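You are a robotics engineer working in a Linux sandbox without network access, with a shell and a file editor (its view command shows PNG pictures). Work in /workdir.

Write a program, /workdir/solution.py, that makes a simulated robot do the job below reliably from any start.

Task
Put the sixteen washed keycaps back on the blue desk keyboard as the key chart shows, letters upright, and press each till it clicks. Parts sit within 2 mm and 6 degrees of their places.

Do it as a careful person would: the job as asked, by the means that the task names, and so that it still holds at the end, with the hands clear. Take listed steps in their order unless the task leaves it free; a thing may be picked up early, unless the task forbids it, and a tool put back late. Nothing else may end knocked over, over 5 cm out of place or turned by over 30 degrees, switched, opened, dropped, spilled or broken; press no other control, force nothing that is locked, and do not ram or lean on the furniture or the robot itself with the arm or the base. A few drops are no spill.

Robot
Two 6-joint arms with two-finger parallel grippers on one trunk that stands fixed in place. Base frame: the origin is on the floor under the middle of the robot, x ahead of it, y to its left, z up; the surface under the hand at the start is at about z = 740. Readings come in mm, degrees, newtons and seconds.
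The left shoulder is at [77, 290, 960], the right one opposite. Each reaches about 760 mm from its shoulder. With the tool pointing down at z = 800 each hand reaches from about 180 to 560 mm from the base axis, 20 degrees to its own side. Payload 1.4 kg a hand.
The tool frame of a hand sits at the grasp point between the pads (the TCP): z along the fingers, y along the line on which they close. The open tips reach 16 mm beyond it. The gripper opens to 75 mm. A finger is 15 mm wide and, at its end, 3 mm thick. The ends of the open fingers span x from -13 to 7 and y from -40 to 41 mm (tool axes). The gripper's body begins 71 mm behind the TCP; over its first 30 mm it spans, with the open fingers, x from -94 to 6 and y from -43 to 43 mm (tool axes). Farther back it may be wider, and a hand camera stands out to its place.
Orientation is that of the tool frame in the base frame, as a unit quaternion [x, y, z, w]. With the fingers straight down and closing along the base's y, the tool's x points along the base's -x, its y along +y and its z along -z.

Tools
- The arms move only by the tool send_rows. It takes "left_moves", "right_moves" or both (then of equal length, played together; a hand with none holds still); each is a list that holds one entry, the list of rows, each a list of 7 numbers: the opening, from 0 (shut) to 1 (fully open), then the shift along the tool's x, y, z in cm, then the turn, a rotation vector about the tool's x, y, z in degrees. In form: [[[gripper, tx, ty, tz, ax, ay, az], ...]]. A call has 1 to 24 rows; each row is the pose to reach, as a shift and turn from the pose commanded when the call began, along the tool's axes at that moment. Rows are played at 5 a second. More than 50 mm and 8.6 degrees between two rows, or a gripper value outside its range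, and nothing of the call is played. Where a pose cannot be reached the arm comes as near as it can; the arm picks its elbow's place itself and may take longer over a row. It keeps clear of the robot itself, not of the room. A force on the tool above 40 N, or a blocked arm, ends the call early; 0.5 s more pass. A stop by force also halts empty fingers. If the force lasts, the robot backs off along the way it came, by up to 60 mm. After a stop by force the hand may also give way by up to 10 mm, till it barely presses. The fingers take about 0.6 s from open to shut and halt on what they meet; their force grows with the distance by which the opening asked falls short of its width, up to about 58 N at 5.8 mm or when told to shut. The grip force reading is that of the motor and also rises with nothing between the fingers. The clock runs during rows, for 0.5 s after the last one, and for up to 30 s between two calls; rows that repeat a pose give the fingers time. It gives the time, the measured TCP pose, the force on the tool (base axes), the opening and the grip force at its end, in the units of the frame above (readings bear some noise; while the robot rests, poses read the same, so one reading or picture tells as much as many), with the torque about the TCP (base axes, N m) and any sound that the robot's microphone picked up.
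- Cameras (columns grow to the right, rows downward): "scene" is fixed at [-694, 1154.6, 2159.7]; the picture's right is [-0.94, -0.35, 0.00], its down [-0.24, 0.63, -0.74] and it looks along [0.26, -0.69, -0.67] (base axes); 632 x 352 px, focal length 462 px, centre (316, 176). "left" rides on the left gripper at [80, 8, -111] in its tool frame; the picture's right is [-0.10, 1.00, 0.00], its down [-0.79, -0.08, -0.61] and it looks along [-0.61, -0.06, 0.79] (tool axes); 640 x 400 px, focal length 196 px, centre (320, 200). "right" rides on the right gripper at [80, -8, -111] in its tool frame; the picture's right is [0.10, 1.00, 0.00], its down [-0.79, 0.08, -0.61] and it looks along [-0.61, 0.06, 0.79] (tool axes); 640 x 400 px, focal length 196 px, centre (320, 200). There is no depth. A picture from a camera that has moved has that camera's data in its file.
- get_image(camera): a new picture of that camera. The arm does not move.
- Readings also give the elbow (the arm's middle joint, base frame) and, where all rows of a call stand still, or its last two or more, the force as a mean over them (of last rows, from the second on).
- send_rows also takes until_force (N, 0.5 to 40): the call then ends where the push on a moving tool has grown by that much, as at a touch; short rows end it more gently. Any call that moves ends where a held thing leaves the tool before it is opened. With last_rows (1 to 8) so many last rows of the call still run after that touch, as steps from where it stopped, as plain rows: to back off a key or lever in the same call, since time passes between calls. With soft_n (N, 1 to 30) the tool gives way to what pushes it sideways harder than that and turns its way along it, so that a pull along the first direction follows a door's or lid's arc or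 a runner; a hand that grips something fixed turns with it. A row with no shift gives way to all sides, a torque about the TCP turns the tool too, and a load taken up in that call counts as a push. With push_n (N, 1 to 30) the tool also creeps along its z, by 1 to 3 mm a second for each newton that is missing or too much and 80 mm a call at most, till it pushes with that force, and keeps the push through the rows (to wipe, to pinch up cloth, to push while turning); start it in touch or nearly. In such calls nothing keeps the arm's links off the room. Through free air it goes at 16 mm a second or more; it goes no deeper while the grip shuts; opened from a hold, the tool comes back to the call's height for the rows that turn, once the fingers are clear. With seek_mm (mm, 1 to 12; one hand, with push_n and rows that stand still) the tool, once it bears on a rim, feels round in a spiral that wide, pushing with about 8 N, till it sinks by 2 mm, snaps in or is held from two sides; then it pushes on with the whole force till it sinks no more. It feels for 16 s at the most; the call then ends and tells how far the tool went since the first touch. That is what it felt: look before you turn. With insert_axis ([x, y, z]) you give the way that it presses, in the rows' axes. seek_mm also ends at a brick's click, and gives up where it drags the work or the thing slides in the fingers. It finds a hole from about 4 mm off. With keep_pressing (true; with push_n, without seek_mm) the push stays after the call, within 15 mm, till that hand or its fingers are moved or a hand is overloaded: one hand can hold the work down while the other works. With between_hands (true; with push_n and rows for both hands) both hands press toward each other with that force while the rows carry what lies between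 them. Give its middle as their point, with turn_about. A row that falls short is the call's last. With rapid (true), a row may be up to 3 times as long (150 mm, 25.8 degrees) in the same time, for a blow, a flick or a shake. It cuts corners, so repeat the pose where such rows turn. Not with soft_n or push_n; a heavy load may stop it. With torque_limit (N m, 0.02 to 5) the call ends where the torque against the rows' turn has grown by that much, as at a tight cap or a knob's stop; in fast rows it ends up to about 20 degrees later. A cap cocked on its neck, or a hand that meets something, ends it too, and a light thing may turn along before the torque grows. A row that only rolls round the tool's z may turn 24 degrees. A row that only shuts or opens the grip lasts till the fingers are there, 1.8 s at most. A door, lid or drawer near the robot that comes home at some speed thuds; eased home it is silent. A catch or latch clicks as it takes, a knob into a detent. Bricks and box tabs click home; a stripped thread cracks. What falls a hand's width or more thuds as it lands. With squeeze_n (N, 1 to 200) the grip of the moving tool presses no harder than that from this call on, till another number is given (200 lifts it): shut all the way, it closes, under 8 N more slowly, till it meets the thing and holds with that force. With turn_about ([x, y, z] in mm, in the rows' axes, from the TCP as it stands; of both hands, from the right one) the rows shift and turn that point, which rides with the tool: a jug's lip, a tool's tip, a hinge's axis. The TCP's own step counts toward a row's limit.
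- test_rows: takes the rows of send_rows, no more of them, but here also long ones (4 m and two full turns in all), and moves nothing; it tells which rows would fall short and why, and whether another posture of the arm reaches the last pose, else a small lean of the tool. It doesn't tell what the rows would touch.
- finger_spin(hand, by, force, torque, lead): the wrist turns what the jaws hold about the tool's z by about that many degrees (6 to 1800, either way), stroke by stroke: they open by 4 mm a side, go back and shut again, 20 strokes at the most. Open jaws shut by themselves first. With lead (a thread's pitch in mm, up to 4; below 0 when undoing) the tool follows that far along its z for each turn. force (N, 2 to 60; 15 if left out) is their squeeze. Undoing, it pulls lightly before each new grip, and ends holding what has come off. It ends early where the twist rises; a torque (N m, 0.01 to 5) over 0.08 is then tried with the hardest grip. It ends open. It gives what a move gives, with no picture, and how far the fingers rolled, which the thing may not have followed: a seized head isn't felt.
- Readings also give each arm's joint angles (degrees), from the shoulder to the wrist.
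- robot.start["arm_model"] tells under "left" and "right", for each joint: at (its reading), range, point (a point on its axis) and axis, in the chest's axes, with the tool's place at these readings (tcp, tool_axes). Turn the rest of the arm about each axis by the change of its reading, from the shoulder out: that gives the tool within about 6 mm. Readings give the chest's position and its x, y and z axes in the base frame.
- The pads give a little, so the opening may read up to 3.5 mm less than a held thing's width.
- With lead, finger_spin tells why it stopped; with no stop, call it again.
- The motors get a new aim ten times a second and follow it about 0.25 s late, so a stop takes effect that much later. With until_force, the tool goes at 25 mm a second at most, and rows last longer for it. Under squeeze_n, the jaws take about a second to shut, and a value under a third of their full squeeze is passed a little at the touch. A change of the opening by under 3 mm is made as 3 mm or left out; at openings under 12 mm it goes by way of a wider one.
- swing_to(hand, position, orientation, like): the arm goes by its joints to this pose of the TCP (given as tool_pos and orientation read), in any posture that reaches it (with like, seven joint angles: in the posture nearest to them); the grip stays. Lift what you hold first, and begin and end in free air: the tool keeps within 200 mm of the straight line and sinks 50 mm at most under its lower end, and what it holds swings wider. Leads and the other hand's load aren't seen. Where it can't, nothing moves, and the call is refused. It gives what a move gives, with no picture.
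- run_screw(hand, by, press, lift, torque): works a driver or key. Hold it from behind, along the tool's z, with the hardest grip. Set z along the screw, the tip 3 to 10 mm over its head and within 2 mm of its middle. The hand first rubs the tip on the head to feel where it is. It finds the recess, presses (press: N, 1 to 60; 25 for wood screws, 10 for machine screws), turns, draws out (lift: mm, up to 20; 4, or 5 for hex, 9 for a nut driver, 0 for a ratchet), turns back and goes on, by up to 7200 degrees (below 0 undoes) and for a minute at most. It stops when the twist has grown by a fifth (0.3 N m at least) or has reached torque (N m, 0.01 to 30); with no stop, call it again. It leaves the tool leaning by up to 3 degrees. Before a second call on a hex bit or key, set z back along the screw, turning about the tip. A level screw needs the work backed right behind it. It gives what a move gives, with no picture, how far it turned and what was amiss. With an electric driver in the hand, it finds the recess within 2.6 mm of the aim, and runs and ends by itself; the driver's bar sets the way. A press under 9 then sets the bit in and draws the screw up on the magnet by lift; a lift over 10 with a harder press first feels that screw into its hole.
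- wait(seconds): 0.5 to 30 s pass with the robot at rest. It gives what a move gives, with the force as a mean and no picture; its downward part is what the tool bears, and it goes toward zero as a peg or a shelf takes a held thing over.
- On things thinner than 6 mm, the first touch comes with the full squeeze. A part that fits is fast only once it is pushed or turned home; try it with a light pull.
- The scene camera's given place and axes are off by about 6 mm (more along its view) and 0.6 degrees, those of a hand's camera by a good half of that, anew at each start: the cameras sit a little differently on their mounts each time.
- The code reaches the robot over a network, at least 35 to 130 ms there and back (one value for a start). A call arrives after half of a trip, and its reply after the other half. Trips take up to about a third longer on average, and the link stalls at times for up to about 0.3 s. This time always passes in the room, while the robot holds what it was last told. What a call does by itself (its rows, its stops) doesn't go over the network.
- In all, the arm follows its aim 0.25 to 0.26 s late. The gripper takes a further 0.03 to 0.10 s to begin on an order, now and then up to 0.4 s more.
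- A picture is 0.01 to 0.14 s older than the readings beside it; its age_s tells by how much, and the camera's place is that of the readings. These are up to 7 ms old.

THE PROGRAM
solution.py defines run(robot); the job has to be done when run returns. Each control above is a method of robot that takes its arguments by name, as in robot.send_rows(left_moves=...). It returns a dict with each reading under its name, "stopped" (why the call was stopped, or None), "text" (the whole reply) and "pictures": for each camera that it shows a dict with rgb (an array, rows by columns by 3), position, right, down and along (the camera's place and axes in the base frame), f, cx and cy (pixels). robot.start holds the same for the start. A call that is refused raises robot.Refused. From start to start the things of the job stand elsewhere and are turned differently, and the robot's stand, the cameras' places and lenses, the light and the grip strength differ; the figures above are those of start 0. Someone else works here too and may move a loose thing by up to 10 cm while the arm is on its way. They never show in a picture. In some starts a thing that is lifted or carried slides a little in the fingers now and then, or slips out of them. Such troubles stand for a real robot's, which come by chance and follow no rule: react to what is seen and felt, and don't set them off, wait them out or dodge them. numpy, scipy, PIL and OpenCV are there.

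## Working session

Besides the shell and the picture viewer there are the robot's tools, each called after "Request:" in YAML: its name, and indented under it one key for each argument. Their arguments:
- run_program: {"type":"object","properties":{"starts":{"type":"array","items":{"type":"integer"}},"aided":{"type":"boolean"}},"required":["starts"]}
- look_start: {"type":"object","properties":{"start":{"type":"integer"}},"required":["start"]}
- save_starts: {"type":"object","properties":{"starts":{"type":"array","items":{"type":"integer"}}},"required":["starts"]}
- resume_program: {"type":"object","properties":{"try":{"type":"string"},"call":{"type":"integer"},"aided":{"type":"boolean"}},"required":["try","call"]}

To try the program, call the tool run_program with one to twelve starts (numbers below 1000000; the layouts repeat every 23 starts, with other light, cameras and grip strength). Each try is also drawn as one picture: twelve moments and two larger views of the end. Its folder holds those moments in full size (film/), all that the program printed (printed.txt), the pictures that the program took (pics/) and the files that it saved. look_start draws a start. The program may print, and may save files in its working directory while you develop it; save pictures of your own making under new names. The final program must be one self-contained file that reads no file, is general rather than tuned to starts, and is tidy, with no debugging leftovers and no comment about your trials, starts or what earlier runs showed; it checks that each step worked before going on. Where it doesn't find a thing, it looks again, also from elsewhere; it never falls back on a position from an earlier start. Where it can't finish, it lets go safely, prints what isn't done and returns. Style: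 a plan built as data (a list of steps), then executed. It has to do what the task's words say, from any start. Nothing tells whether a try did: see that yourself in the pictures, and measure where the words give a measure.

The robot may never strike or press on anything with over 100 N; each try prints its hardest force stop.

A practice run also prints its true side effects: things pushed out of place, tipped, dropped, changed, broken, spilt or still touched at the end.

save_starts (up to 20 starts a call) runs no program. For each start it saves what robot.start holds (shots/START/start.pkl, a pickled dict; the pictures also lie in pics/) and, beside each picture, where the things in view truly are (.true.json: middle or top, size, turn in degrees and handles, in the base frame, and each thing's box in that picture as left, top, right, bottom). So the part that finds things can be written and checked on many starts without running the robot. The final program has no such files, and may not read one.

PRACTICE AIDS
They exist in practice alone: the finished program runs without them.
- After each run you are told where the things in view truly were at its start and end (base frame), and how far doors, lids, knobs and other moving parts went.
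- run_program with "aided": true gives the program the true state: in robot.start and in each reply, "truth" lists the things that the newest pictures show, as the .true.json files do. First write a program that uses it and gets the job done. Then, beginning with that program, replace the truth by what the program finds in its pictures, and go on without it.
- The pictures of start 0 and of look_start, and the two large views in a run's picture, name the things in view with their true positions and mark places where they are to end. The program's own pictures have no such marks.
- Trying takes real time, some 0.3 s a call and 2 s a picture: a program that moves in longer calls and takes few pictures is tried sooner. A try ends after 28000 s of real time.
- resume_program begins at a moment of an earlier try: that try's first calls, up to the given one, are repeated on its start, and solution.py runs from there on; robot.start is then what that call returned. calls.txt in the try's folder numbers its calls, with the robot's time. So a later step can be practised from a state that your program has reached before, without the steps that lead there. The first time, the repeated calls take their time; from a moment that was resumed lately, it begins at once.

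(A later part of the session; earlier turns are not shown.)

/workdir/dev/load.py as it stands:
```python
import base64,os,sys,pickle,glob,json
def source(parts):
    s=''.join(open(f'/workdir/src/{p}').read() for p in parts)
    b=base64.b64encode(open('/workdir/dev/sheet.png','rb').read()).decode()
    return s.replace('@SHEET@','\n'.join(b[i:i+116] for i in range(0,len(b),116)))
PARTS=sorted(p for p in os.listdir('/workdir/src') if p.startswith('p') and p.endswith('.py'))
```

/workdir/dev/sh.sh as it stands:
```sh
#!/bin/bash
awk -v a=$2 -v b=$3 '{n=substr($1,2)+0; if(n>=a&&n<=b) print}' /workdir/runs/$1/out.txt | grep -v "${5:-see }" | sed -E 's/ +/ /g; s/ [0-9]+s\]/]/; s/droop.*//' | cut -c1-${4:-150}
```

Request:
run_program:
  starts: [0,28,36,37]
  aided: true

```text
start 0: the program ran to its end; ended at 3849 s after 2219 calls; force stops 0; side effects: keys y on the floor; picture: runs/041_start0/film.png
truly, at the start (base frame, mm): blue desk keyboard middle [335.0, 152.0, 753.0], turned -82.0 degrees; three keycap middle [349.0, -50.0, 745.0], turned 21.0 degrees; seven keycap middle [383.0, 368.0, 745.0], turned -117.0 degrees; back keycap middle [285.0, -187.0, 745.0], turned -177.0 degrees; tab keycap middle [500.0, -84.0, 745.0], turned 105.0 degrees; letter w keycap middle [374.0, -231.0, 745.0], turned -125.0 degrees; letter r keycap middle [471.0, 137.0, 745.0], turned -90.0 degrees; letter y keycap middle [537.0, 97.0, 745.0], turned -118.0 degrees; letter p keycap middle [562.0, -247.0, 745.0], turned -61.0 degrees; letter d keycap middle [579.0, 165.0, 745.0], turned -118.0 degrees; letter g keycap middle [437.0, -89.0, 745.0], turned -143.0 degrees; letter k keycap middle [477.0, 88.0, 745.0], turned -147.0 degrees; enter keycap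 middle [502.0, -137.0, 745.0], turned 167.0 degrees; letter c keycap middle [503.0, 13.0, 745.0], turned 1.0 degrees; letter b keycap middle [498.0, 192.0, 745.0], turned 15.0 degrees; letter m keycap middle [632.0, 7.0, 745.0], turned -170.0 degrees
truly, at the end (base frame, mm): blue desk keyboard middle [334.0, 152.0, 753.0], turned -83.0 degrees; three keycap middle [349.0, -50.0, 745.0], turned 21.0 degrees; seven keycap middle [383.0, 368.0, 745.0], turned -117.0 degrees; back keycap middle [388.0, 34.0, 761.0], turned -82.0 degrees; tab keycap middle [337.0, 282.0, 761.0], turned -83.0 degrees; letter w keycap middle [374.0, -231.0, 745.0], turned -125.0 degrees; letter r keycap middle [347.0, 202.0, 761.0], turned -83.0 degrees; letter p keycap middle [362.0, 88.0, 761.0], turned -82.0 degrees; letter d keycap middle [326.0, 213.0, 761.0], turned -82.0 degrees; letter g keycap middle [331.0, 176.0, 761.0], turned -82.0 degrees; letter k keycap middle [477.0, 88.0, 745.0], turned -147.0 degrees; enter keycap middle [502.0, -137.0, 745.0], turned 167.0 degrees; letter c keycap middle [503.0, 13.0, 745.0], turned 1.0 degrees; letter b keycap middle [498.0, 192.0, 745.0], turned 15.0 degrees; letter m keycap middle [632.0, 7.0, 745.0], turned -170.0 degrees; space bar middle [295.0, 159.0, 761.0], turned 98.0 degrees
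seat ['Y', inf]: the arm could not go there
not done: ['Enter', 'W', 'Y', 'K', 'C', 'B', 'M', '3', '7']

start 28: the program ran to its end; ended at 4775 s after 2501 calls; force stops 0; side effects: none; picture: runs/041_start28/film.png
truly, at the start (base frame, mm): blue desk keyboard middle [472.0, 100.0, 753.0], turned -90.0 degrees; three keycap middle [367.0, -40.0, 745.0], turned -137.0 degrees; seven keycap middle [302.0, 229.0, 745.0], turned -77.0 degrees; back keycap middle [273.0, 45.0, 745.0], turned 131.0 degrees; tab keycap middle [622.0, 37.0, 745.0], turned -158.0 degrees; letter w keycap middle [549.0, 18.0, 745.0], turned -95.0 degrees; letter r keycap middle [572.0, 223.0, 745.0], turned -122.0 degrees; letter y keycap middle [456.0, 301.0, 745.0], turned 69.0 degrees; letter p keycap middle [566.0, -43.0, 745.0], turned -10.0 degrees; letter d keycap middle [377.0, 81.0, 745.0], turned -116.0 degrees; letter g keycap middle [399.0, -102.0, 745.0], turned -130.0 degrees; enter keycap middle [279.0, 110.0, 745.0], turned 142.0 degrees; letter c keycap middle [672.0, 88.0, 745.0], turned 100.0 degrees; letter b keycap middle [469.0, -105.0, 745.0], turned -131.0 degrees; letter m keycap middle [342.0, 126.0, 745.0], turned 22.0 degrees; space bar middle [580.0, 349.0, 745.0], turned 149.0 degrees
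truly, at the end (base frame, mm): blue desk keyboard middle [467.0, 130.0, 753.0], turned -90.0 degrees; three keycap middle [367.0, -40.0, 745.0], turned -137.0 degrees; seven keycap middle [302.0, 229.0, 745.0], turned -77.0 degrees; back keycap middle [505.0, 6.0, 761.0], turned -90.0 degrees; tab keycap middle [622.0, 37.0, 745.0], turned -158.0 degrees; letter w keycap middle [549.0, 18.0, 745.0], turned -95.0 degrees; letter r keycap middle [486.0, 177.0, 761.0], turned -90.0 degrees; letter y keycap middle [486.0, 139.0, 761.0], turned -88.0 degrees; letter p keycap middle [486.0, 63.0, 761.0], turned -90.0 degrees; letter d keycap middle [467.0, 191.0, 761.0], turned -90.0 degrees; letter g keycap middle [399.0, -102.0, 745.0], turned -130.0 degrees; letter k keycap middle [694.0, -147.0, 745.0], turned -94.0 degrees; enter keycap middle [279.0, 110.0, 745.0], turned 142.0 degrees; letter c keycap middle [672.0, 88.0, 745.0], turned 100.0 degrees; letter b keycap middle [469.0, -105.0, 745.0], turned -131.0 degrees; letter m keycap middle [342.0, 126.0, 745.0], turned 22.0 degrees
CRASH

start 36: the program ran to its end; ended at 2839 s after 1392 calls; force stops 0; side effects: none; picture: runs/041_start36/film.png
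truly, at the start (base frame, mm): blue desk keyboard middle [356.0, 92.0, 753.0], turned -91.0 degrees; three keycap middle [552.0, 159.0, 745.0], turned -51.0 degrees; seven keycap middle [454.0, 318.0, 745.0], turned 121.0 degrees; back keycap middle [259.0, -204.0, 745.0], turned 130.0 degrees; tab keycap middle [433.0, -168.0, 745.0], turned -63.0 degrees; letter w keycap middle [476.0, -100.0, 745.0], turned 86.0 degrees; letter r keycap middle [592.0, 396.0, 745.0], turned -49.0 degrees; letter y keycap middle [605.0, 353.0, 745.0], turned -111.0 degrees; letter p keycap middle [649.0, 106.0, 745.0], turned -47.0 degrees; letter d keycap middle [504.0, 143.0, 745.0], turned 99.0 degrees; letter g keycap middle [538.0, 72.0, 745.0], turned 46.0 degrees; letter k keycap middle [615.0, 21.0, 745.0], turned -116.0 degrees; enter keycap middle [502.0, 272.0, 745.0], turned -175.0 degrees; letter c keycap middle [436.0, -106.0, 745.0], turned 139.0 degrees; letter b keycap middle [452.0, -36.0, 745.0], turned 34.0 degrees; letter m keycap middle [456.0, 67.0, 745.0], turned 121.0 degrees
truly, at the end (base frame, mm): blue desk keyboard middle [355.0, 92.0, 753.0], turned -91.0 degrees; three keycap middle [552.0, 159.0, 745.0], turned -51.0 degrees; seven keycap middle [454.0, 318.0, 745.0], turned 121.0 degrees; back keycap middle [391.0, -32.0, 761.0], turned -91.0 degrees; tab keycap middle [377.0, 220.0, 761.0], turned -92.0 degrees; letter w keycap middle [476.0, -100.0, 745.0], turned 86.0 degrees; letter r keycap middle [375.0, 139.0, 761.0], turned -89.0 degrees; letter y keycap middle [472.0, 123.0, 745.0], turned -98.0 degrees; letter p keycap middle [373.0, 25.0, 761.0], turned -93.0 degrees; letter d keycap middle [356.0, 154.0, 761.0], turned -90.0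 degrees; letter g keycap middle [228.0, 76.0, 745.0], turned 153.0 degrees; letter k keycap middle [615.0, 21.0, 745.0], turned -116.0 degrees; enter keycap middle [502.0, 272.0, 745.0], turned -175.0 degrees; letter c keycap middle [436.0, -106.0, 745.0], turned 139.0 degrees; letter b keycap middle [452.0, -36.0, 745.0], turned 34.0 degrees; letter m keycap middle [456.0, 67.0, 745.0], turned 121.0 degrees
seat ['Y', inf]: no hand can get at it
seat ['G', inf]: it is not to be seen
not done: ['Enter', 'W', 'Y', 'G', 'K', 'C', 'B', 'M', '3', '7']

start 37: the program ran to its end; ended at 4620 s after 2164 calls; force stops 0; side effects: none; picture: runs/041_start37/film.png
truly, at the start (base frame, mm): blue desk keyboard middle [423.0, 103.0, 753.0], turned -88.0 degrees; three keycap middle [633.0, -156.0, 745.0], turned 72.0 degrees; seven keycap middle [306.0, 37.0, 745.0], turned -34.0 degrees; back keycap middle [549.0, -71.0, 745.0], turned 87.0 degrees; tab keycap middle [218.0, 6.0, 745.0], turned -109.0 degrees; letter w keycap middle [593.0, 163.0, 745.0], turned -49.0 degrees; letter r keycap middle [480.0, 381.0, 745.0], turned 4.0 degrees; letter y keycap middle [523.0, 333.0, 745.0], turned 34.0 degrees; letter p keycap middle [353.0, -180.0, 745.0], turned 52.0 degrees; letter d keycap middle [572.0, 204.0, 745.0], turned 163.0 degrees; letter g keycap middle [409.0, -189.0, 745.0], turned -151.0 degrees; letter k keycap middle [556.0, -1.0, 745.0], turned -169.0 degrees; enter keycap middle [246.0, 371.0, 745.0], turned -112.0 degrees; letter c keycap middle [427.0, 294.0, 745.0], turned 113.0 degrees; letter b keycap middle [304.0, 149.0, 745.0], turned 65.0 degrees; letter m keycap middle [303.0, 353.0, 745.0], turned 105.0 degrees
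truly, at the end (base frame, mm): blue desk keyboard middle [423.0, 103.0, 753.0], turned -88.0 degrees; three keycap middle [633.0, -156.0, 745.0], turned 72.0 degrees; seven keycap middle [306.0, 37.0, 745.0], turned -34.0 degrees; back keycap middle [465.0, -20.0, 761.0], turned -88.0 degrees; tab keycap middle [439.0, 232.0, 761.0], turned -89.0 degrees; letter w keycap middle [593.0, 163.0, 745.0], turned -49.0 degrees; letter r keycap middle [441.0, 151.0, 761.0], turned -89.0 degrees; letter y keycap middle [442.0, 113.0, 761.0], turned -88.0 degrees; letter p keycap middle [444.0, 37.0, 761.0], turned -89.0 degrees; letter d keycap middle [422.0, 165.0, 761.0], turned -88.0 degrees; letter g keycap middle [423.0, 127.0, 761.0], turned -87.0 degrees; letter k keycap middle [556.0, -1.0, 745.0], turned -169.0 degrees; enter keycap middle [246.0, 371.0, 745.0], turned -112.0 degrees; letter c keycap middle [427.0, 294.0, 745.0], turned 113.0 degrees; letter b keycap middle [300.0, 149.0, 745.0], turned 68.0 degrees; letter m keycap middle [303.0, 353.0, 745.0], turned 105.0 degrees
seat ['Space', inf]: it would not go home
not done: ['Space', 'Enter', 'W', 'K', 'C', 'B', 'M', '3', '7']
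```

```bash
cd /workdir && python3 dev/sum.py $(cd runs; ls -d 041_*) | cut -c1-420
```

```text
===== 041_start0  3849s] done real 2768 missing ['Enter', 'W', 'Y', 'K', 'C', 'B', 'M', '3', '7']
R@106: l12>DROP>reach>ins v1 OK
Y@151: l20>DROP v24(the arm could not go there@256)
Back@256: r12(the arm could not go there@257) r12>DROP>litter>reach>put v34 l-12>ins OK
P@435: r20>DROP>litter>reach>put v33(SLIP@592) v1 r-12t102>put v1 r47t102>put v1 l20>ins OK
D@674: l-12>DROP>reach>ins v1 OK
Space@729: l12>DROP>litter>reach v31(the fingers have missed it@861)>litter>reach v28(NOREST@970)>litter>reach v27(the fingers have missed it@1083)>litter>reach v28(NOREST@1193)>litter>reach>sight v28(NOREST@1304)>litter>reach>sight v26(NOREST@1411)>litter>reach v26(NOREST@1514)>litter>reach>sight v24(KBD@1599)>litter>reach>sight v25(KBD@1688)>litter>reach v25(NOREST@1788)>litter>reach>sight>put v24(TAKEN@1894)>put(T
G@1938: l20>DROP>litter>reach>put v29 l12>ins OK
Tab@2094: r20>put l-12>DROP v1 l43t180>put v1 l-12t102>put v1 l47t102>put v1 l-20>ins OK | plain 0
===== 041_start28 l 3285 missing ['Space', 'Tab', 'Enter', 'W', 'G', 'K', 'C', 'B', 'M', '3', '7']
R@74: l-12>sight(KBD@98)>put v1 l-12>ins OK
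Y@136: l12>DROP>litter>reach v42(the fingers have missed it@309)>litter>reach v42(the fingers have missed it@473)>litter>reach v42(the fingers have missed it@630) v1 r47t102(gone) v1 l38t102(gone) v12 r-33t102(gone) v19 r47t102(gone) v18 l43t102(gone) v18 r-33t102(gone) v19 r47t102(gone) v18 l43t102(gone) v18 r-33t102(gone)>litter>reach v43(the fingers have missed it@1237)>litter>reach v43(the fingers have missed it@
Back@1644: l20>DROP v1 l38t102>put v1 l27>ins OK
P@1714: l38>DROP>litter>reach>litter>reach>put v87 l20>ins OK
D@2093: l12>DROP>reach>ins v1 OK
  File "solution.py", line 1968, in run
    try: _run(_Robot(robot))
         ~~~~^^^^^^^^^^^^^^^
  File "solution.py", line 1863, in run
    step(job, *arguments)
    ~~~~^^^^^^^^^^^^^^^^^
  File "solution.py", line 1897, in g
    try: r = f(s, *a, **k)
             ~^^^^^^^^^^^^
  File "solution.py", line 1820, in seat
    self.find_caps([name])
    ~~~~~~~~~~~~~~^^^^^^^^
  File "solution.py", line 1897, in g
    try: r = f(s, *a, **k)
             ~^^^^^^^^^^^^
  File "solution.py", line 1545, in find_caps
    self.view_spot(*views[0], rank)
    ~~~~~~~~~~~~~~^^^^^^^^^^^^^^^^^
  File "solution.py", line 1495, in view_spot
    return self.view(*sorted(views, key=first)[rank % len(views)][1:])
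           ~~~~~~~~~^^^^^^^^^^^^^^^^^^^^^^^^^^^^^^^^^^^^^^^^^^^^^^^^^^
  File "solution.py", line 1897, in g
    try: r = f(s, *a, **k)
             ~^^^^^^^^^^^^
  File "solution.py", line 1481, in view
    arm.set_opening(FULL_OPENING)
    ~~~~~~~~~~~~~~~^^^^^^^^^^^^^^
  File "solution.py", line 1897, in g
    try: r = f(s, *a, **k)
             ~^^^^^^^^^^^^
  File "solution.py", line 1071, in set_opening
    self.play([backward(self.side, self.command)] * 3, **options)
    ~~~~~~~~~^^^^^^^^^^^^^^^^^^^^^^^^^^^^^^^^^^^^^^^^^^^^^^^^^^^^
  File "solution.py", line 1044, in play
    reply = self.robot.send_rows(**self.rows(path[:24]), **options)
  File "solution.py", line 1882, in g
    if _S['n'] > MAXCALLS: raise RuntimeError('too many calls')
                           ^^^^^^^^^^^^^^^^^^^^^^^^^^^^^^^^^^^^
RuntimeError: too many calls
Space@2149: l20>DROP>litter>reach>put v52(SLIP@2350) | plain 0
===== 041_start36 s] done real 2005 missing ['Enter', 'W', 'Y', 'G', 'K', 'C', 'B', 'M', '3', '7']
R@83: l27>DROP>reach>ins v1 OK
Y@130: l27>DROP v1 l-12t102>put v1(no hand can get at it@169)
Back@169: r12>DROP v1 l12>ins OK
P@219: l47>put l12>DROP>litter>reach>put v30 l20>ins OK
D@396: l-20>DROP>reach>reach>ins v1 OK
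Space@457:>drag>drag v2 r20>DROP>litter>reach>put v27(TAKEN@627)>put(TAKEN@629)>put v1 l12>ins OK
G@666: l27>put l12>DROP>litter>reach>put v26 r47t180>put>litter>reach v18(the fingers have missed it@927) v5 l43t102>put>litter>reach v29(the fingers have missed it@1075)>litter>reach v29(the fingers have missed it@1187) v29(UNSEEN@1285)
Tab@1285: r-12>put l12>DROP v1 l43t180>put v1 l47t102>put v1 l20>ins OK | plain 0
===== 041_start37 0s] done real 3274 missing ['Space', 'Enter', 'W', 'K', 'C', 'B', 'M', '3', '7']
R@79: l12>DROP>reach>ins v1 OK
Y@122: l12>DROP>litter>reach>put v35 r38t102>put v1 l20>ins OK
Back@335: r27>put r12>DROP v1 r47t180>put v1 r47t180>put v1 r47t180>put v1 r47t180>put v1 r47t180(AWAY@487) v1 r47t180>put v1 r38t102>put v1 r20>ins OK
P@562: r12>put l12>DROP>litter>reach>put v40(SLIP@750) v1 l20>ins OK
D@780: l27>put l-12>DROP>reach>ins v1 OK
Space@850: l12>DROP>litter>reach>put v30(TAKEN@973)>put(TAKEN@976)>put v1 r12t180(mv) l12(mv) l12(mv) r20(GRIP@1036) l12(GRIP@1076) l12(GRIP@1112) r20(GRIP@1148) l12(GRIP@1196) l-33(AWAY@1229) v1 l38t180>put(TAKEN@1252)>put v1 r-12t180>put v1 r47t180>put v1 r-37t180>put v1 r47t180>put v1 r20(AWAY@1364) v1 r47t180>put v1 r47t180>put v1 r-37t180>put(GIVEUP@1424)
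G@1424: r12>put l12>DROP>drag v9(gone)>litter>reach v33(the fingers have missed it@1620)>drag(gone)>litter>reach v29(the fingers have missed it@1738)>litter>reach>put v31 r47t102(gone) v1 l-33t102>put v1 l12>ins(SLIP@1909)>reach>ins v1 OK
Tab@1936: r-12>put l-12>DROP>litter>reach>put v48 l12>ins OK | plain 0
```

```bash
cd /workdir; bash dev/sh.sh 041_start0 165 256 130 "see \|settle" | grep -v "view" | tail -6;  bash dev/sh.sh 041_start0 165 256 130 "see \|settle" | grep view | sed -n '1,2p;$p'; echo; bash dev/sh.sh 041_start36 150 169 150 "see \|settle"; echo; bash dev/sh.sh 041_start36 800 1000 130 "see \|settle" | awk '/view/{c++; if(c>2) next} !/view/{c=0} 1'
```

```text
[175] DROP keys
[256] ! ["right hand out of reach, approached as far as the arm can: row 1 (row 1: the arm would meet the robot's body; short by 1
[256] == seat Back inf
[256] move 0.7 insert right p12 s0 w18 stem
[256] pick Back right p12 s0 w18 [ 283. -185. 740.] -175 tilt 0
[256] anchor False
[178] view left [337. 115. 840.] -34 True lying 14 unread 13 ([333.0, 121.0, 767.0], 19.0, 149, [756.0, 779.0])
[181] view left [456. 167. 820.] -19 True lying 14 unread 13 ([333.0, 121.0, 767.0], 19.0, 149, [756.0, 779.0])
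[256] X view Trouble the arm could not go there

[158] shut 17.1
[158] grip 17.1 [0. 0. 0. 0. 0. 0.]
[159] set down [239. 115. 749.] -100
[163] lost Y [ -17. -124. -17.]
[169] view left [259. 95. 840.] -46 True lying 15 unread 7 ([233.0, 115.0, 748.0], -107.0, 104, [738.0, 758.0])
[169] move inf None None stem
[169] X seat Trouble no hand can get at it
[169] == seat Back inf
[169] move 0.5 insert right p12 s0 w18 stem

[800] reach right p12 s0 w18 h 11 32 -30
[811] shut 17.1
[811] lost G [ 28. -30. 2.]
[812] set down [240. 60. 740.] -90
[824] view left [257. 38. 840.] -53 True lying 11 unread 13 ([231.0, 54.0, 745.0], 180.0, 180, [740.0, 751.0])
[824] move 1.6 carry right p47 s0 w18 ([243.0, -4.0, 750.0], 106)
[825] pick G right p47 s0 w18 [240. 55. 751.] -178 tilt 180
[838] shut 17.4
[838] grip 17.4 [0. 0. 0. 0. 0. 0.]
[839] set down [243. -4. 750.] 32
[840] ! ["right hand out of reach, approached as far as the arm can: row 10 (row 10: the arm would meet the robot's body; short by
[841] ! ["right hand out of reach, approached as far as the arm can: row 1 (row 1: the arm would meet the robot's body; short by 2
[848] lost G [ 100. -120. -16.]
[850] ! ["right hand out of reach, approached as far as the arm can: row 9 (row 9: the arm would meet the robot's body; short by 7
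[851] ! ["right hand out of reach, approached as far as the arm can: row 1 (row 1: the arm would meet the robot's body; short by 5
[852] ! ["right hand out of reach, approached as far as the arm can: row 1 (row 1: the arm would meet the robot's body; short by 6
[855] view right [258. 19. 840.] 58 True lying 10 unread 13 ([228.0, 76.0, 745.0], 153.0, 180, [740.0, 751.0])
[856] anchor True
[860] view left [253. 58. 820.] -51 True lying 10 unread 13 ([228.0, 76.0, 745.0], 153.0, 180, [740.0, 751.0])
[864] view right [322. -82. 880.] 40 True lying 10 unread 13 ([228.0, 76.0, 745.0], 153.0, 180, [740.0, 751.0])
[914] litter [-49. -44. -0.] ([18.0, -127.0, 745.0], 180, 244)
[914] reach left p-12 s0 w18 h 11 -49 -44
[923] shut 0.0
[924] release 0.0 -> 2.1 
[927] X salvage Trouble the fingers have missed it
[932] view left [257. -28. 840.] -59 True lying 10 unread 11 ([228.0, 76.0, 745.0], 153.0, 180, [740.0, 751.0])
[936] view right [322. -82. 880.] 40 True lying 10 unread 12 ([228.0, 76.0, 745.0], 153.0, 180, [740.0, 751.0])
[941] ! ["left hand out of reach, approached as far as the arm can: row 11 (row 11: the arm would meet the robot's body; short by 
[943] view left [178. 41. 820.] 19 False lying 10 unread 13 ([228.0, 76.0, 745.0], 153.0, 180, [740.0, 751.0])
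[943] anchor False
[946] view left [322. 82. 880.] -40 True lying 11 unread 11 ([228.0, 76.0, 745.0], 153.0, 180, [740.0, 751.0])
[946] move 4.0 carry left p43 s0 w18 ([481.0, 122.0, 749.0], 26)
[946] pick G left p43 s0 w18 [239. 111. 749.] -106 tilt 102
[947] anchor True
[958] shut 17.4
[958] grip 17.4 [0. 0. 0. 0. 0. 0.]
[959] set down [481. 122. 749.] -106
[964] lost G [-29. 117. -17.]
[971] view left [442. 108. 840.] -113 True lying 10 unread 12 ([228.0, 76.0, 745.0], 153.0, 180, [740.0, 751.0])
[974] view left [253. 69. 820.] -50 True lying 10 unread 12 ([228.0, 76.0, 745.0], 153.0, 180, [740.0, 751.0])
```

```bash
cd /workdir && f() { bash dev/sh.sh $1 $2 $3 ${4:-130} "${5:-see \|settle}" | awk '/view/{c++; if(c>1) next} !/view/{c=0} 1'; }; f 041_start0 745 1000 110 "see " | grep -v view | head -30; echo; f 041_start28 160 700 120 | grep "litter\|view\|shut\|pick" | head -12; echo; f 041_start37 380 440 | grep "move\|view" | head -5
```

```text
[843] litter [ 26. -17. 144.] ([27.0, -26.0, 772.0], 0, -39)
[843] reach left p12 s0 w18 h 7 24 -19
[847] settle True [-0.24 0.34 0.62] 
[852] settle False [ 2.5 -1.36 8.69] 
[855] settle False [ 3.62 -2.85 12.67] 
[857] shut 0.4
[858] release 0.4 -> 0.0 
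[861] X salvage Trouble the fingers have missed it
[952] litter [ 25. -6. 141.] ([29.0, -16.0, 772.0], 0, -40)
[952] reach left p-12 s0 w18 h 11 25 -6
[970] X line_up Trouble the hand does not come to rest over the stem

[160] view left [481. 268. 820.] -4 True lying 14 unread 12 ([421.0, 118.0, 762.0], -6.0, 167, [755.0, 770.0])
[291] litter [ 11. -40. 0.] ([11.0, -47.0, 762.0], 167, 84)
[305] shut 0.0
[315] view left [424. 80. 840.] -117 True lying 14 unread 14 ([420.0, 117.0, 762.0], 5.0, 164, [754.0, 770.0])
[452] litter [ 13. -40. -0.] ([12.0, -48.0, 762.0], 164, 95)
[469] shut 0.0
[477] view left [424. 80. 840.] -117 True lying 14 unread 15 ([420.0, 117.0, 762.0], 5.0, 164, [754.0, 770.0])
[614] litter [ 13. -40. -0.] ([12.0, -48.0, 762.0], 164, 95)
[626] shut 0.7
[634] view left [424. 80. 840.] -117 True lying 15 unread 15 ([416.0, 121.0, 762.0], -6.0, 180, [757.0, 768.0])
[635] pick Y right p47 s0 w18 [401. 124. 749.] -4 tilt 102
[644] view left [420. 111. 840.] -28 True lying 15 unread 15 ([416.0, 121.0, 762.0], -6.0, 180, [757.0, 768.0])

[395] view right [ 414. -118. 840.] 27 True lying 14 unread 22 ([437.0, -124.0, 745.0], -29.0, 180, [740.0, 751.0])
[395] move 1.5 carry right p47 s0 w18 ([510.0, -125.0, 760.0], 106)
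[418] view right [ 472. -110. 840.] 111 False lying 14 unread 24 ([513.0, -98.0, 745.0], -91.0, 180, [740.0, 751.0])
[418] move 1.4 carry right p47 s0 w18 ([450.0, -125.0, 760.0], 106)
```

```bash
cd /workdir; wc -l src/*.py; ls; ls dev; cat dev/build.py
```

```text
  341 src/p1_base.py
  357 src/p2_vision.py
  239 src/p3_scene.py
  164 src/p4_arm.py
  305 src/p5_plan.py
  425 src/p6_job.py
 1831 total
dev
pics
runs
shots
solution.py
src
src_v1
src_v2
src_v3
src_v4
start0
v
base0.py
base1.py
build.py
debug.py
drop.py
ed.py
exp1.py
fr.py
grips.py
head.py
lay.py
lk.py
load.py
m.py
off.py
rel.py
rel2.py
sc.py
sh.sh
sheet.png
strip.py
sum.py
t6.py
views.pkl
vis0.py
x1.py
x2.py
x3.py
x4.py
x5.py
x6.py
yaw.py
exec(open('/workdir/dev/load.py').read())
s=source(PARTS)
if 'final' not in sys.argv:
    s+=open('/workdir/dev/debug.py').read()
    for f in sys.argv[1:]: s+='\n'+open(f).read()
open('/workdir/solution.py','w').write(s); compile(s,'s','exec'); print(len(s.split('\n')),'lines')
```

```bash
cd /workdir; cat src/p6_job.py
```

```text
# ---------------------------------------------------------------- the job

CARRY_SQUEEZE, PUSH_SQUEEZE = 10, 14
PUSH_FORCES = (6, 12, 17, 22, 27)
WIDTH_SLOPE = 5 / 11  # by how much a cap narrows for each millimetre of height
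PAD_GIVE = 0.35
UNCLICKED = 1.0  # by how much a cap stands higher till it clicks
SURVEY_SPOTS = [np.array([x, y]) for x in (480, 300, 620) for y in (100, -100, 300, -300)]


class Job:
    """The steps of the plan."""

    def __init__(self, robot):
        self.scene = Scene()
        self.planner = Planner(self.scene)
        self.arms = {side: Arm(robot, side, self.scene.estimate) for side in SIDES}

    # ---- getting about and looking

    def park(self, side):
        arm = self.arms[side]
        if not arm.parked:
            arm.travel(shift(270, 450 * SIDES[side], 950) @ DOWN, 880)
            arm.parked = True

    def use(self, side):
        """This arm, with the other one out of its way."""
        for other in SIDES.keys() - {side}:
            self.park(other)
        return self.arms[side]

    def view(self, side, T):
        """Take in what the camera shows from this pose; tell whether that includes the keyboard."""
        arm = self.use(side)
        arm.asked_opening = FULL_OPENING
        arm.travel(T, TRAVEL_HEIGHT)
        arm.set_opening(FULL_OPENING)
        picture = arm.look()
        found = self.scene.see_keyboard(picture)
        if self.scene.has_keyboard:
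            self.scene.see_table(picture)
        if found:
            self.scene.see_stems(picture)
        return picture, found

    def view_spot(self, spot, height, rank=0, sides=SIDES):
        views = [(cost + self.arms[side].parked, side, T)
                 for cost, side, T in self.planner.viewpoints(spot, height) if side in sides]
        if not views:
            return None, False
        return self.view(*sorted(views, key=first)[rank % len(views)][1:])

    def measure_fingers(self, side):
        """Find where the camera truly sits, from pictures of the fingers against bare table."""
        arm = self.use(side)
        for x, y in ((260, 380), (250, 220), (330, 300), (400, 120), (260, 60), (450, 250)):
            arm.travel(shift(x, y * SIDES[side], 840) @ turn("y", 195), TRAVEL_HEIGHT)
            pictures = []
            for opening in (FULL_OPENING, 58, 42, 26):
                arm.set_opening(opening)
                pictures.append(arm.look())
            mount = fit_mount(pictures)
            if mount is not None:
                arm.mount = mount
                return
        raise Trouble(f"the {side} fingers do not show clearly")

    def find_keyboard(self):
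        last = self.scene.pose("keyboard")[:2, 3] if self.scene.has_keyboard else (420, 0)
        for spot in [last, *SURVEY_SPOTS]:
            picture, found = self.view_spot(spot, 900)
            if found:
                return
            guesses = keyboard_guesses(picture, self.scene.camera(picture), set(WASHED) - self.scene.seated) if picture else []
            if guesses and self.view_spot(guesses[0][:2, 3], 850)[1]:
                return
        raise Trouble("the keyboard is not to be seen")

    def learn_arm(self, side):
        """Look at the keyboard from several postures, which shows the arm's errors."""
        for rank, (along, height) in enumerate(((0, 860), (70, 830), (-70, 830), (0, 900))):
            self.view_spot(apply(self.scene.pose("keyboard"), (along, 0, 0))[:2], height, rank, [side])

    def find_caps(self, names):
        """Look where these caps were last, at what lies unread, and round the table, till they are found."""
        scene = self.scene
        for rank, height in enumerate((820, 810, 840)):
            visited = []
            while missing := [name for name in names if name not in scene.lying | scene.on_stem | scene.seated]:
                last = [scene.place(name) for name in missing if name in scene.estimate.placed]
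                near = last[0] if last else scene.pose("keyboard")[:2, 3]
                unread, others = (sorted(spots, key=lambda spot: length(spot - near)) for spots in (scene.unread, SURVEY_SPOTS))
                views = [(spot, height + 20) for spot in last] + [(spot, height) for spot in unread]
                views += [(spot, height + 60) for spot in others]
                reach = 250 if len(last) == len(missing) else math.inf
                views = [(spot, z) for spot, z in views
                         if length(spot - near) < reach and all(length(spot - other) > 20 for other in visited)]
                if not views:
                    break
                visited.append(views[0][0])
                self.view_spot(*views[0], rank)

    def find_on_keyboard(self, key):
        """Where on the keyboard a cap has fallen: x, y and its turn."""
        scene, misfits = self.scene, []
        for rank, along in itertools.product(range(2), (-100, 0, 100)):
            picture, found = self.view_spot(apply(scene.pose("keyboard"), (along, 0, 0))[:2], 860, rank)
            if found:
                missing = set(WASHED) - scene.seated - scene.on_stem
                misfits.append(keyboard_misfit(picture, scene.in_camera(picture, scene.pose("keyboard")), missing))
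        place = worst_patch(misfits, key) if misfits else None
        if place is None:
            raise Trouble("it is not to be seen")
        return place

    def inspect(self):
        """Make sure that each cap that has clicked shows on its stem, with its legend upright."""
        scene = self.scene
        scene.on_stem -= scene.seated
        for rank, name in itertools.product(range(3), WASHED):
            if name in scene.seated - scene.on_stem:
                self.view_spot(scene.slot(KEYS[name])[:2, 3], 835, rank)
        scene.seated &= scene.on_stem

    # ---- handling a cap

    def hover_over(self, arm, key, grasp):
        """Bring the open hand over the cap and make sure that the grasp still suits it."""
        scene, planned = self.scene, self.scene.pose(key.name)
        hover = shift(z=HOVER) @ pick_pose(planned, grasp)
        arm.asked_opening = pick_opening(grasp)
        arm.travel(hover, hover[2, 3] + 5)
        arm.shake(arm.aim(hover))
        picture = arm.look()
        scene.see_keyboard(picture)
        if key.name not in scene.see_table(picture) and not (key.name in scene.lying and scene.track_cap(picture, key)):
            scene.lying.discard(key.name)
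            raise Trouble("it is not where it was")
        change = between(planned, scene.pose(key.name))
        if length(change[:3]) > 15 or length(change[3:]) > 15:
            raise Trouble("it has been moved")
        if self.planner.pick_cost(key, scene.pose(key.name), grasp) == math.inf:
            raise Trouble("there is no longer room for the hand")

    def close_in(self, arm, key, grasp, height, tolerance):
        """Bring the open fingers to this height over their grasp, by what the camera shows."""
        for _ in range(3):
            arm.settle(shift(z=height) @ pick_pose(self.scene.pose(key.name), grasp), tolerance, 6)
            picture = arm.look()
            self.scene.see_keyboard(picture, search=False)
            self.scene.track_cap(picture, key)
            miss = arm.tip()[:3, 3] - pick_pose(self.scene.pose(key.name), grasp)[:3, 3] - (0, 0, height)
            if length(miss[:2]) < tolerance[0] + 0.8 and abs(miss[2]) < tolerance[1] + 0.5:
                return

    def grip(self, arm, key, grasp):
        """Shut the fingers on the cap; if the grip is a good one, it is then the arm's load."""
        T = self.scene.pose(key.name)
        hold = inverse(T) @ arm.tip()
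        arm.shut(CARRY_SQUEEZE)
        if upright(T) and not grasp.skew:
            height = (grasp.width - arm.opening - PAD_GIVE) / WIDTH_SLOPE
            if 1.5 < height < 10:
                self.scene.estimate.feel(arm.side, arm.q, lowest_edge(grasp.pitch), T[2, 3] + height)
            good = abs(height - grip_height(grasp)) < 1.2 + GRIP_HEIGHT - grip_height(grasp)
            across = grasp.hold[:3, 1]  # the fingers centre the cap and square it
            hold = turn("z", math.degrees(math.asin(np.cross(hold[:3, 1], across)[2]))) @ hold
            hold[:3, 3] -= across * (across @ hold[:3, 3])
            hold[2, 3] += height - apply(hold, lowest_edge(grasp.pitch))[2]
        else:
            good, hold = grasp.width - 4.8 < arm.opening < pick_opening(grasp) - 7.5, grasp.hold
        if good:
            arm.load = Load(key, grasp, inverse(hold), arm.opening)
        return good

    def pick(self, arm, key, grasp):
        """Grip a cap that lies on the table, and lift it."""
        self.hover_over(arm, key, grasp)
        self.close_in(arm, key, grasp, 13, (2.0, 2.5))
        for _ in range(4):
            self.close_in(arm, key, grasp, 0, (1.2, 0.9))
            if self.grip(arm, key, grasp):
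                self.scene.lying.discard(key.name)
                return arm.rise(arm.tip()[2, 3] + CARRY_HEIGHT - TABLE, step=6)
            arm.set_opening(pick_opening(grasp))
            if not self.scene.track_cap(arm.look(), key):
                self.scene.lying.discard(key.name)
                raise Trouble("it got away from the fingers")
        raise Trouble("no good grip on it")

    def check_load(self, arm, picture):
        """Make sure that the cap is still held as it was, and note by its legend how it has slid."""
        key, _, held, opening = arm.load
        if abs(arm.opening - opening) > 1.6:
            raise Trouble("it has slid in the fingers")
        top = inverse(arm.mount) @ held @ shift(z=CAP_HEIGHT)
        if key.legend is not None and picture.sharpness(top) > 0.85:
            score, offset = find_legend(picture, top, key, 5)
            along = np.cross(held[1, :3], (0, 0, 1))  # the only level way in which the fingers let it slide
            if score > 0.7:
                arm.load = arm.load._replace(pose=held @ shift(*along * (along[:2] @ offset)))

    def release(self, arm, opening, **options):
        """Set the fingers to this opening and draw them up and out."""
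        arm.load = None
        arm.set_opening(opening, **options)
        arm.shake(arm.aim(shift(z=12) @ arm.tip()), 1.2)
        arm.rise(TRAVEL_HEIGHT - 15)

    def withdraw(self, arm):
        """Let go of a cap on the keyboard, and make sure that the fingers have come free of the keys."""
        low, shut = arm.tip(), arm.opening
        for opening in (shut + 2.8, 0, shut + 2.8, 0):
            with contextlib.suppress(Trouble):
                self.release(arm, opening, squeeze_n=1)
            arm.set_opening(shut + 12)
            if arm.opening > shut + 8:
                return
            arm.travel(low, step=5)
        raise Trouble("the fingers are stuck between the keys")

    def set_down(self, arm, goal, check=True):
        """Carry the load to this pose on the table and let it go."""
        key, _, held, _ = arm.load
        T = goal @ inverse(held)
        arm.travel(shift(z=CARRY_HEIGHT - TABLE) @ T, step=25)
        picture = arm.look()
        self.scene.see_keyboard(picture)
        self.scene.see_table(picture)
        if check and not self.planner.is_free(key, goal[:2, 3], 12):
            raise Trouble("the spot for it is no longer free")
        arm.settle(shift(z=10) @ T, (3, 2), 2)
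        arm.settle(T, (3, 1.5), 4)
        if tilt(goal) < 1:
            self.scene.estimate.put(key.name, goal, 3)
            self.scene.lying.add(key.name)
        else:
            self.scene.estimate.lose(key.name, goal)
        self.release(arm, arm.opening + 2 * FINGER_ROOM + 2)

    def sight_keyboard(self, arm):
        """Where the fingers hide the keys, look from nearer the keyboard's middle."""
        board, tip = self.scene.pose("keyboard"), arm.tip()
        in_view = apply(inverse(board), apply(tip, (45, 0, 0)))[:2]
        aside = board[:2, :2] @ (np.clip(in_view, (-95, -20), (95, 20)) - in_view)
        T = shift(*aside, CARRY_HEIGHT + CAP_HEIGHT - tip[2, 3]) @ tip
        if self.planner.reach_cost(arm.side, T) < math.inf:
            arm.travel(T, T[2, 3], step=25)
        if not self.scene.see_keyboard(arm.look()):
            raise KeyboardGone("the keyboard is not where it was")

    def line_up(self, arm, key, held):
        """Bring the hand to just over the cap's stem; give the tip's pose for the cap to be home."""
        scene, low, hidden = self.scene, False, False
        for tries in range(8):
            cost, held = self.planner.stem_cost(key, arm.side, arm.load.pose if arm.load else held)
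            if cost == math.inf:
                raise Trouble("the hand can no longer reach the stem")
            home, base = scene.slot(key) @ inverse(held), held[:3, 3]
            over = shift(z=CAP_HEIGHT + 4) @ home
            miss, askew = length((apply(arm.tip(), base) - apply(over, base))[:2]), length(between(arm.tip(), over)[3:])
            if low and miss < 1.2 + 0.15 * tries and askew < 1.6 + 0.25 * tries:
                return home, base
            low = miss < 12 and askew < 12
            if low:
                arm.settle(over, (0.9, 1.5), 3, base)
            else:
                carry = shift(z=CARRY_HEIGHT - KEY_TOPS - 4) @ over
                arm.travel(carry, carry[2, 3], step=25)
            picture = arm.look()
            if arm.load:
                self.check_load(arm, picture)
            scene.estimate.loosen("keyboard", 0.3)
            if not scene.see_keyboard(picture) and not hidden:
                self.sight_keyboard(arm)
                low, hidden = False, True
        raise Trouble("the hand does not come to rest over the stem")

    def reach_in(self, arm, key, grasp):
        """Bring the open fingers to a cap that lies unclicked at this key's place; below the tops they have little room."""
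        arm.set_opening(grasp.width + (-0.5 if grip_height(grasp) < CAP_HEIGHT - 2 else 26))
        home, base = self.line_up(arm, key, inverse(grasp.hold))
        arm.settle(shift(z=5) @ home, (0.8, 2.0), 4, base)
        arm.settle(shift(z=UNCLICKED) @ home, (1.0, 0.9), 3, base)

    def push_home(self, arm, key, held):
        """Come down over the stem and push, harder and harder, till the cap clicks."""
        for _ in range(2):
            home, base = self.line_up(arm, key, held)
            arm.clicked = False
            try:
                arm.settle(shift(z=5) @ home, (1.0, 2.5), 4, base)
                for force in PUSH_FORCES if arm.tip()[2, 3] < home[2, 3] + 9 else ():
                    if not arm.clicked:
                        arm.push(home, force, squeeze_n=PUSH_SQUEEZE)
                arm.shake(arm.aim(arm.tip()), 1.2)
            except Trouble:
                if not arm.clicked:
                    raise
            self.scene.estimate.loosen("keyboard", 1.5)
            if arm.clicked:
                return self.scene.seated.add(key.name)
            arm.rise(CARRY_HEIGHT + GRIP_HEIGHT, step=5)
        raise Trouble("it does not click")

    # ---- the planner's moves

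    def insert(self, arm, key, move):
        """Take the cap to its stem, push it home and let it go."""
        self.pick(arm, key, move.grasp)
        self.push_home(arm, key, arm.load.pose)
        self.withdraw(arm)

    def carry(self, arm, key, move):
        """Take the cap to another place on the table."""
        self.pick(arm, key, move.grasp)
        self.set_down(arm, move.goal)

    def drag(self, arm, key, move):
        """With shut fingers behind it, draw the cap over the table."""
        way = (move.goal - self.scene.pose(key.name))[:2, 3]
        self.hover_over(arm, key, move.grasp)
        for height in (13, 0):
            self.close_in(arm, key, move.grasp, height, (2.0, 1.5))
        start = pick_pose(self.scene.pose(key.name), move.grasp)
        self.scene.lying.discard(key.name)
        self.scene.estimate.lose(key.name, move.goal)
        for distance in np.linspace(length(way) + 7, 0, 5, endpoint=False)[::-1]:
            arm.settle(shift(*way * distance / length(way)) @ start, (5, 2), 1)
        arm.rise(TRAVEL_HEIGHT - 15)

    def press(self, arm, key, move):
        """Push home a cap that has fallen onto its stem: in the grip, which squares it, or else with shut fingers."""
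        self.scene.on_stem.discard(key.name)
        for _ in range(3):
            self.reach_in(arm, key, move.grasp)
            self.scene.estimate.put(key.name, shift(z=UNCLICKED) @ self.scene.slot(key), 1)
            if self.grip(arm, key, move.grasp):
                self.push_home(arm, key, arm.load.pose)
                return self.withdraw(arm)
            self.withdraw(arm)
        arm.set_opening(0)
        self.push_home(arm, key, inverse(shift(z=CAP_HEIGHT - GRIP_HEIGHT) @ move.grasp.hold))
        arm.rise(TRAVEL_HEIGHT - 15)

    def salvage(self, arm, key, move):
        """Take a cap that has fallen onto the keyboard, however it lies, and let it go just over the table."""
        self.reach_in(arm, key, move.grasp)
        arm.shut(CARRY_SQUEEZE)
        if not 8 < arm.opening < move.grasp.width + 9:
            self.withdraw(arm)
            raise Trouble("the fingers have missed it")
        grasp = move.grasp._replace(hold=shift(z=CAP_HEIGHT - grip_height(move.grasp)) @ move.grasp.hold)
        arm.load = Load(key, grasp, inverse(grasp.hold), arm.opening)
        self.scene.estimate.lose(key.name, arm.tip())
        self.let_go(arm)
        self.scene.lying.discard(key.name)

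    def let_go(self, arm):
        """Free the hand; a cap that it still holds goes back on the table."""
        for tries_left in (2, 1, 0):
            if arm.load:
                key, grasp, held, _ = arm.load
                with contextlib.suppress(Trouble):
                    arm.rise(CARRY_HEIGHT + GRIP_HEIGHT)
                    spots = self.planner.free_spots(key, arm.tip()[:2, 3])
                    rest = resting(key, self.scene.pose(key.name))
                    goal = self.planner.best_spot(key, spots, rest, [grasp._replace(skew=0)])[1]
                    self.set_down(arm, self.scene.pose(key.name) if goal is None else goal, tries_left)
        arm.rise(TRAVEL_HEIGHT - 15)

    def seat(self, name, limit):
        """Bring one cap home, by way of free spots where that is needed, unless a move costs over `limit`."""
        scene, failed = self.scene, []
        for _ in range(20):
            self.find_caps([name])
            key = KEYS[name]
            if name in scene.seated:
                return
            if name in scene.on_stem:
                move = self.planner.on_keys(key, failed, "press")
            elif name in scene.lying:
                move = self.planner.next_move(key, failed)
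                if move.cost > limit:
                    return
            else:
                key, move = self.planner.salvage(key, *self.find_on_keyboard(key), failed)
            if move.cost == math.inf:
                raise Trouble("no hand can get at it")
            arm = self.use(move.grasp.side)
            try:
                getattr(self, move.action)(arm, key, move)
            except Trouble as trouble:
                failed.append(move.grasp)
                self.let_go(arm)
                if isinstance(trouble, KeyboardGone):
                    self.find_keyboard()
        raise Trouble("it would not go home")


def make_plan():
    """The steps in their order, each a method of Job and its arguments."""
    return [
        *((Job.measure_fingers, side) for side in SIDES),
        (Job.find_keyboard,),
        *((Job.learn_arm, side) for side in SIDES),
        (Job.find_caps, WASHED),
        *((Job.seat, name, limit) for limit in (3.5, math.inf) for name in WASHED),
        (Job.inspect,),
        *((Job.seat, name, math.inf) for name in WASHED),
        *((Job.park, side) for side in SIDES),
    ]


def run(robot):
    job = Job(robot)
    for step, *arguments in make_plan():
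        try:
            step(job, *arguments)
        except Trouble as trouble:
            print(f"{step.__name__} {arguments}: {trouble}")
    print("not done:", [name for name in WASHED if name not in job.scene.seated])
```

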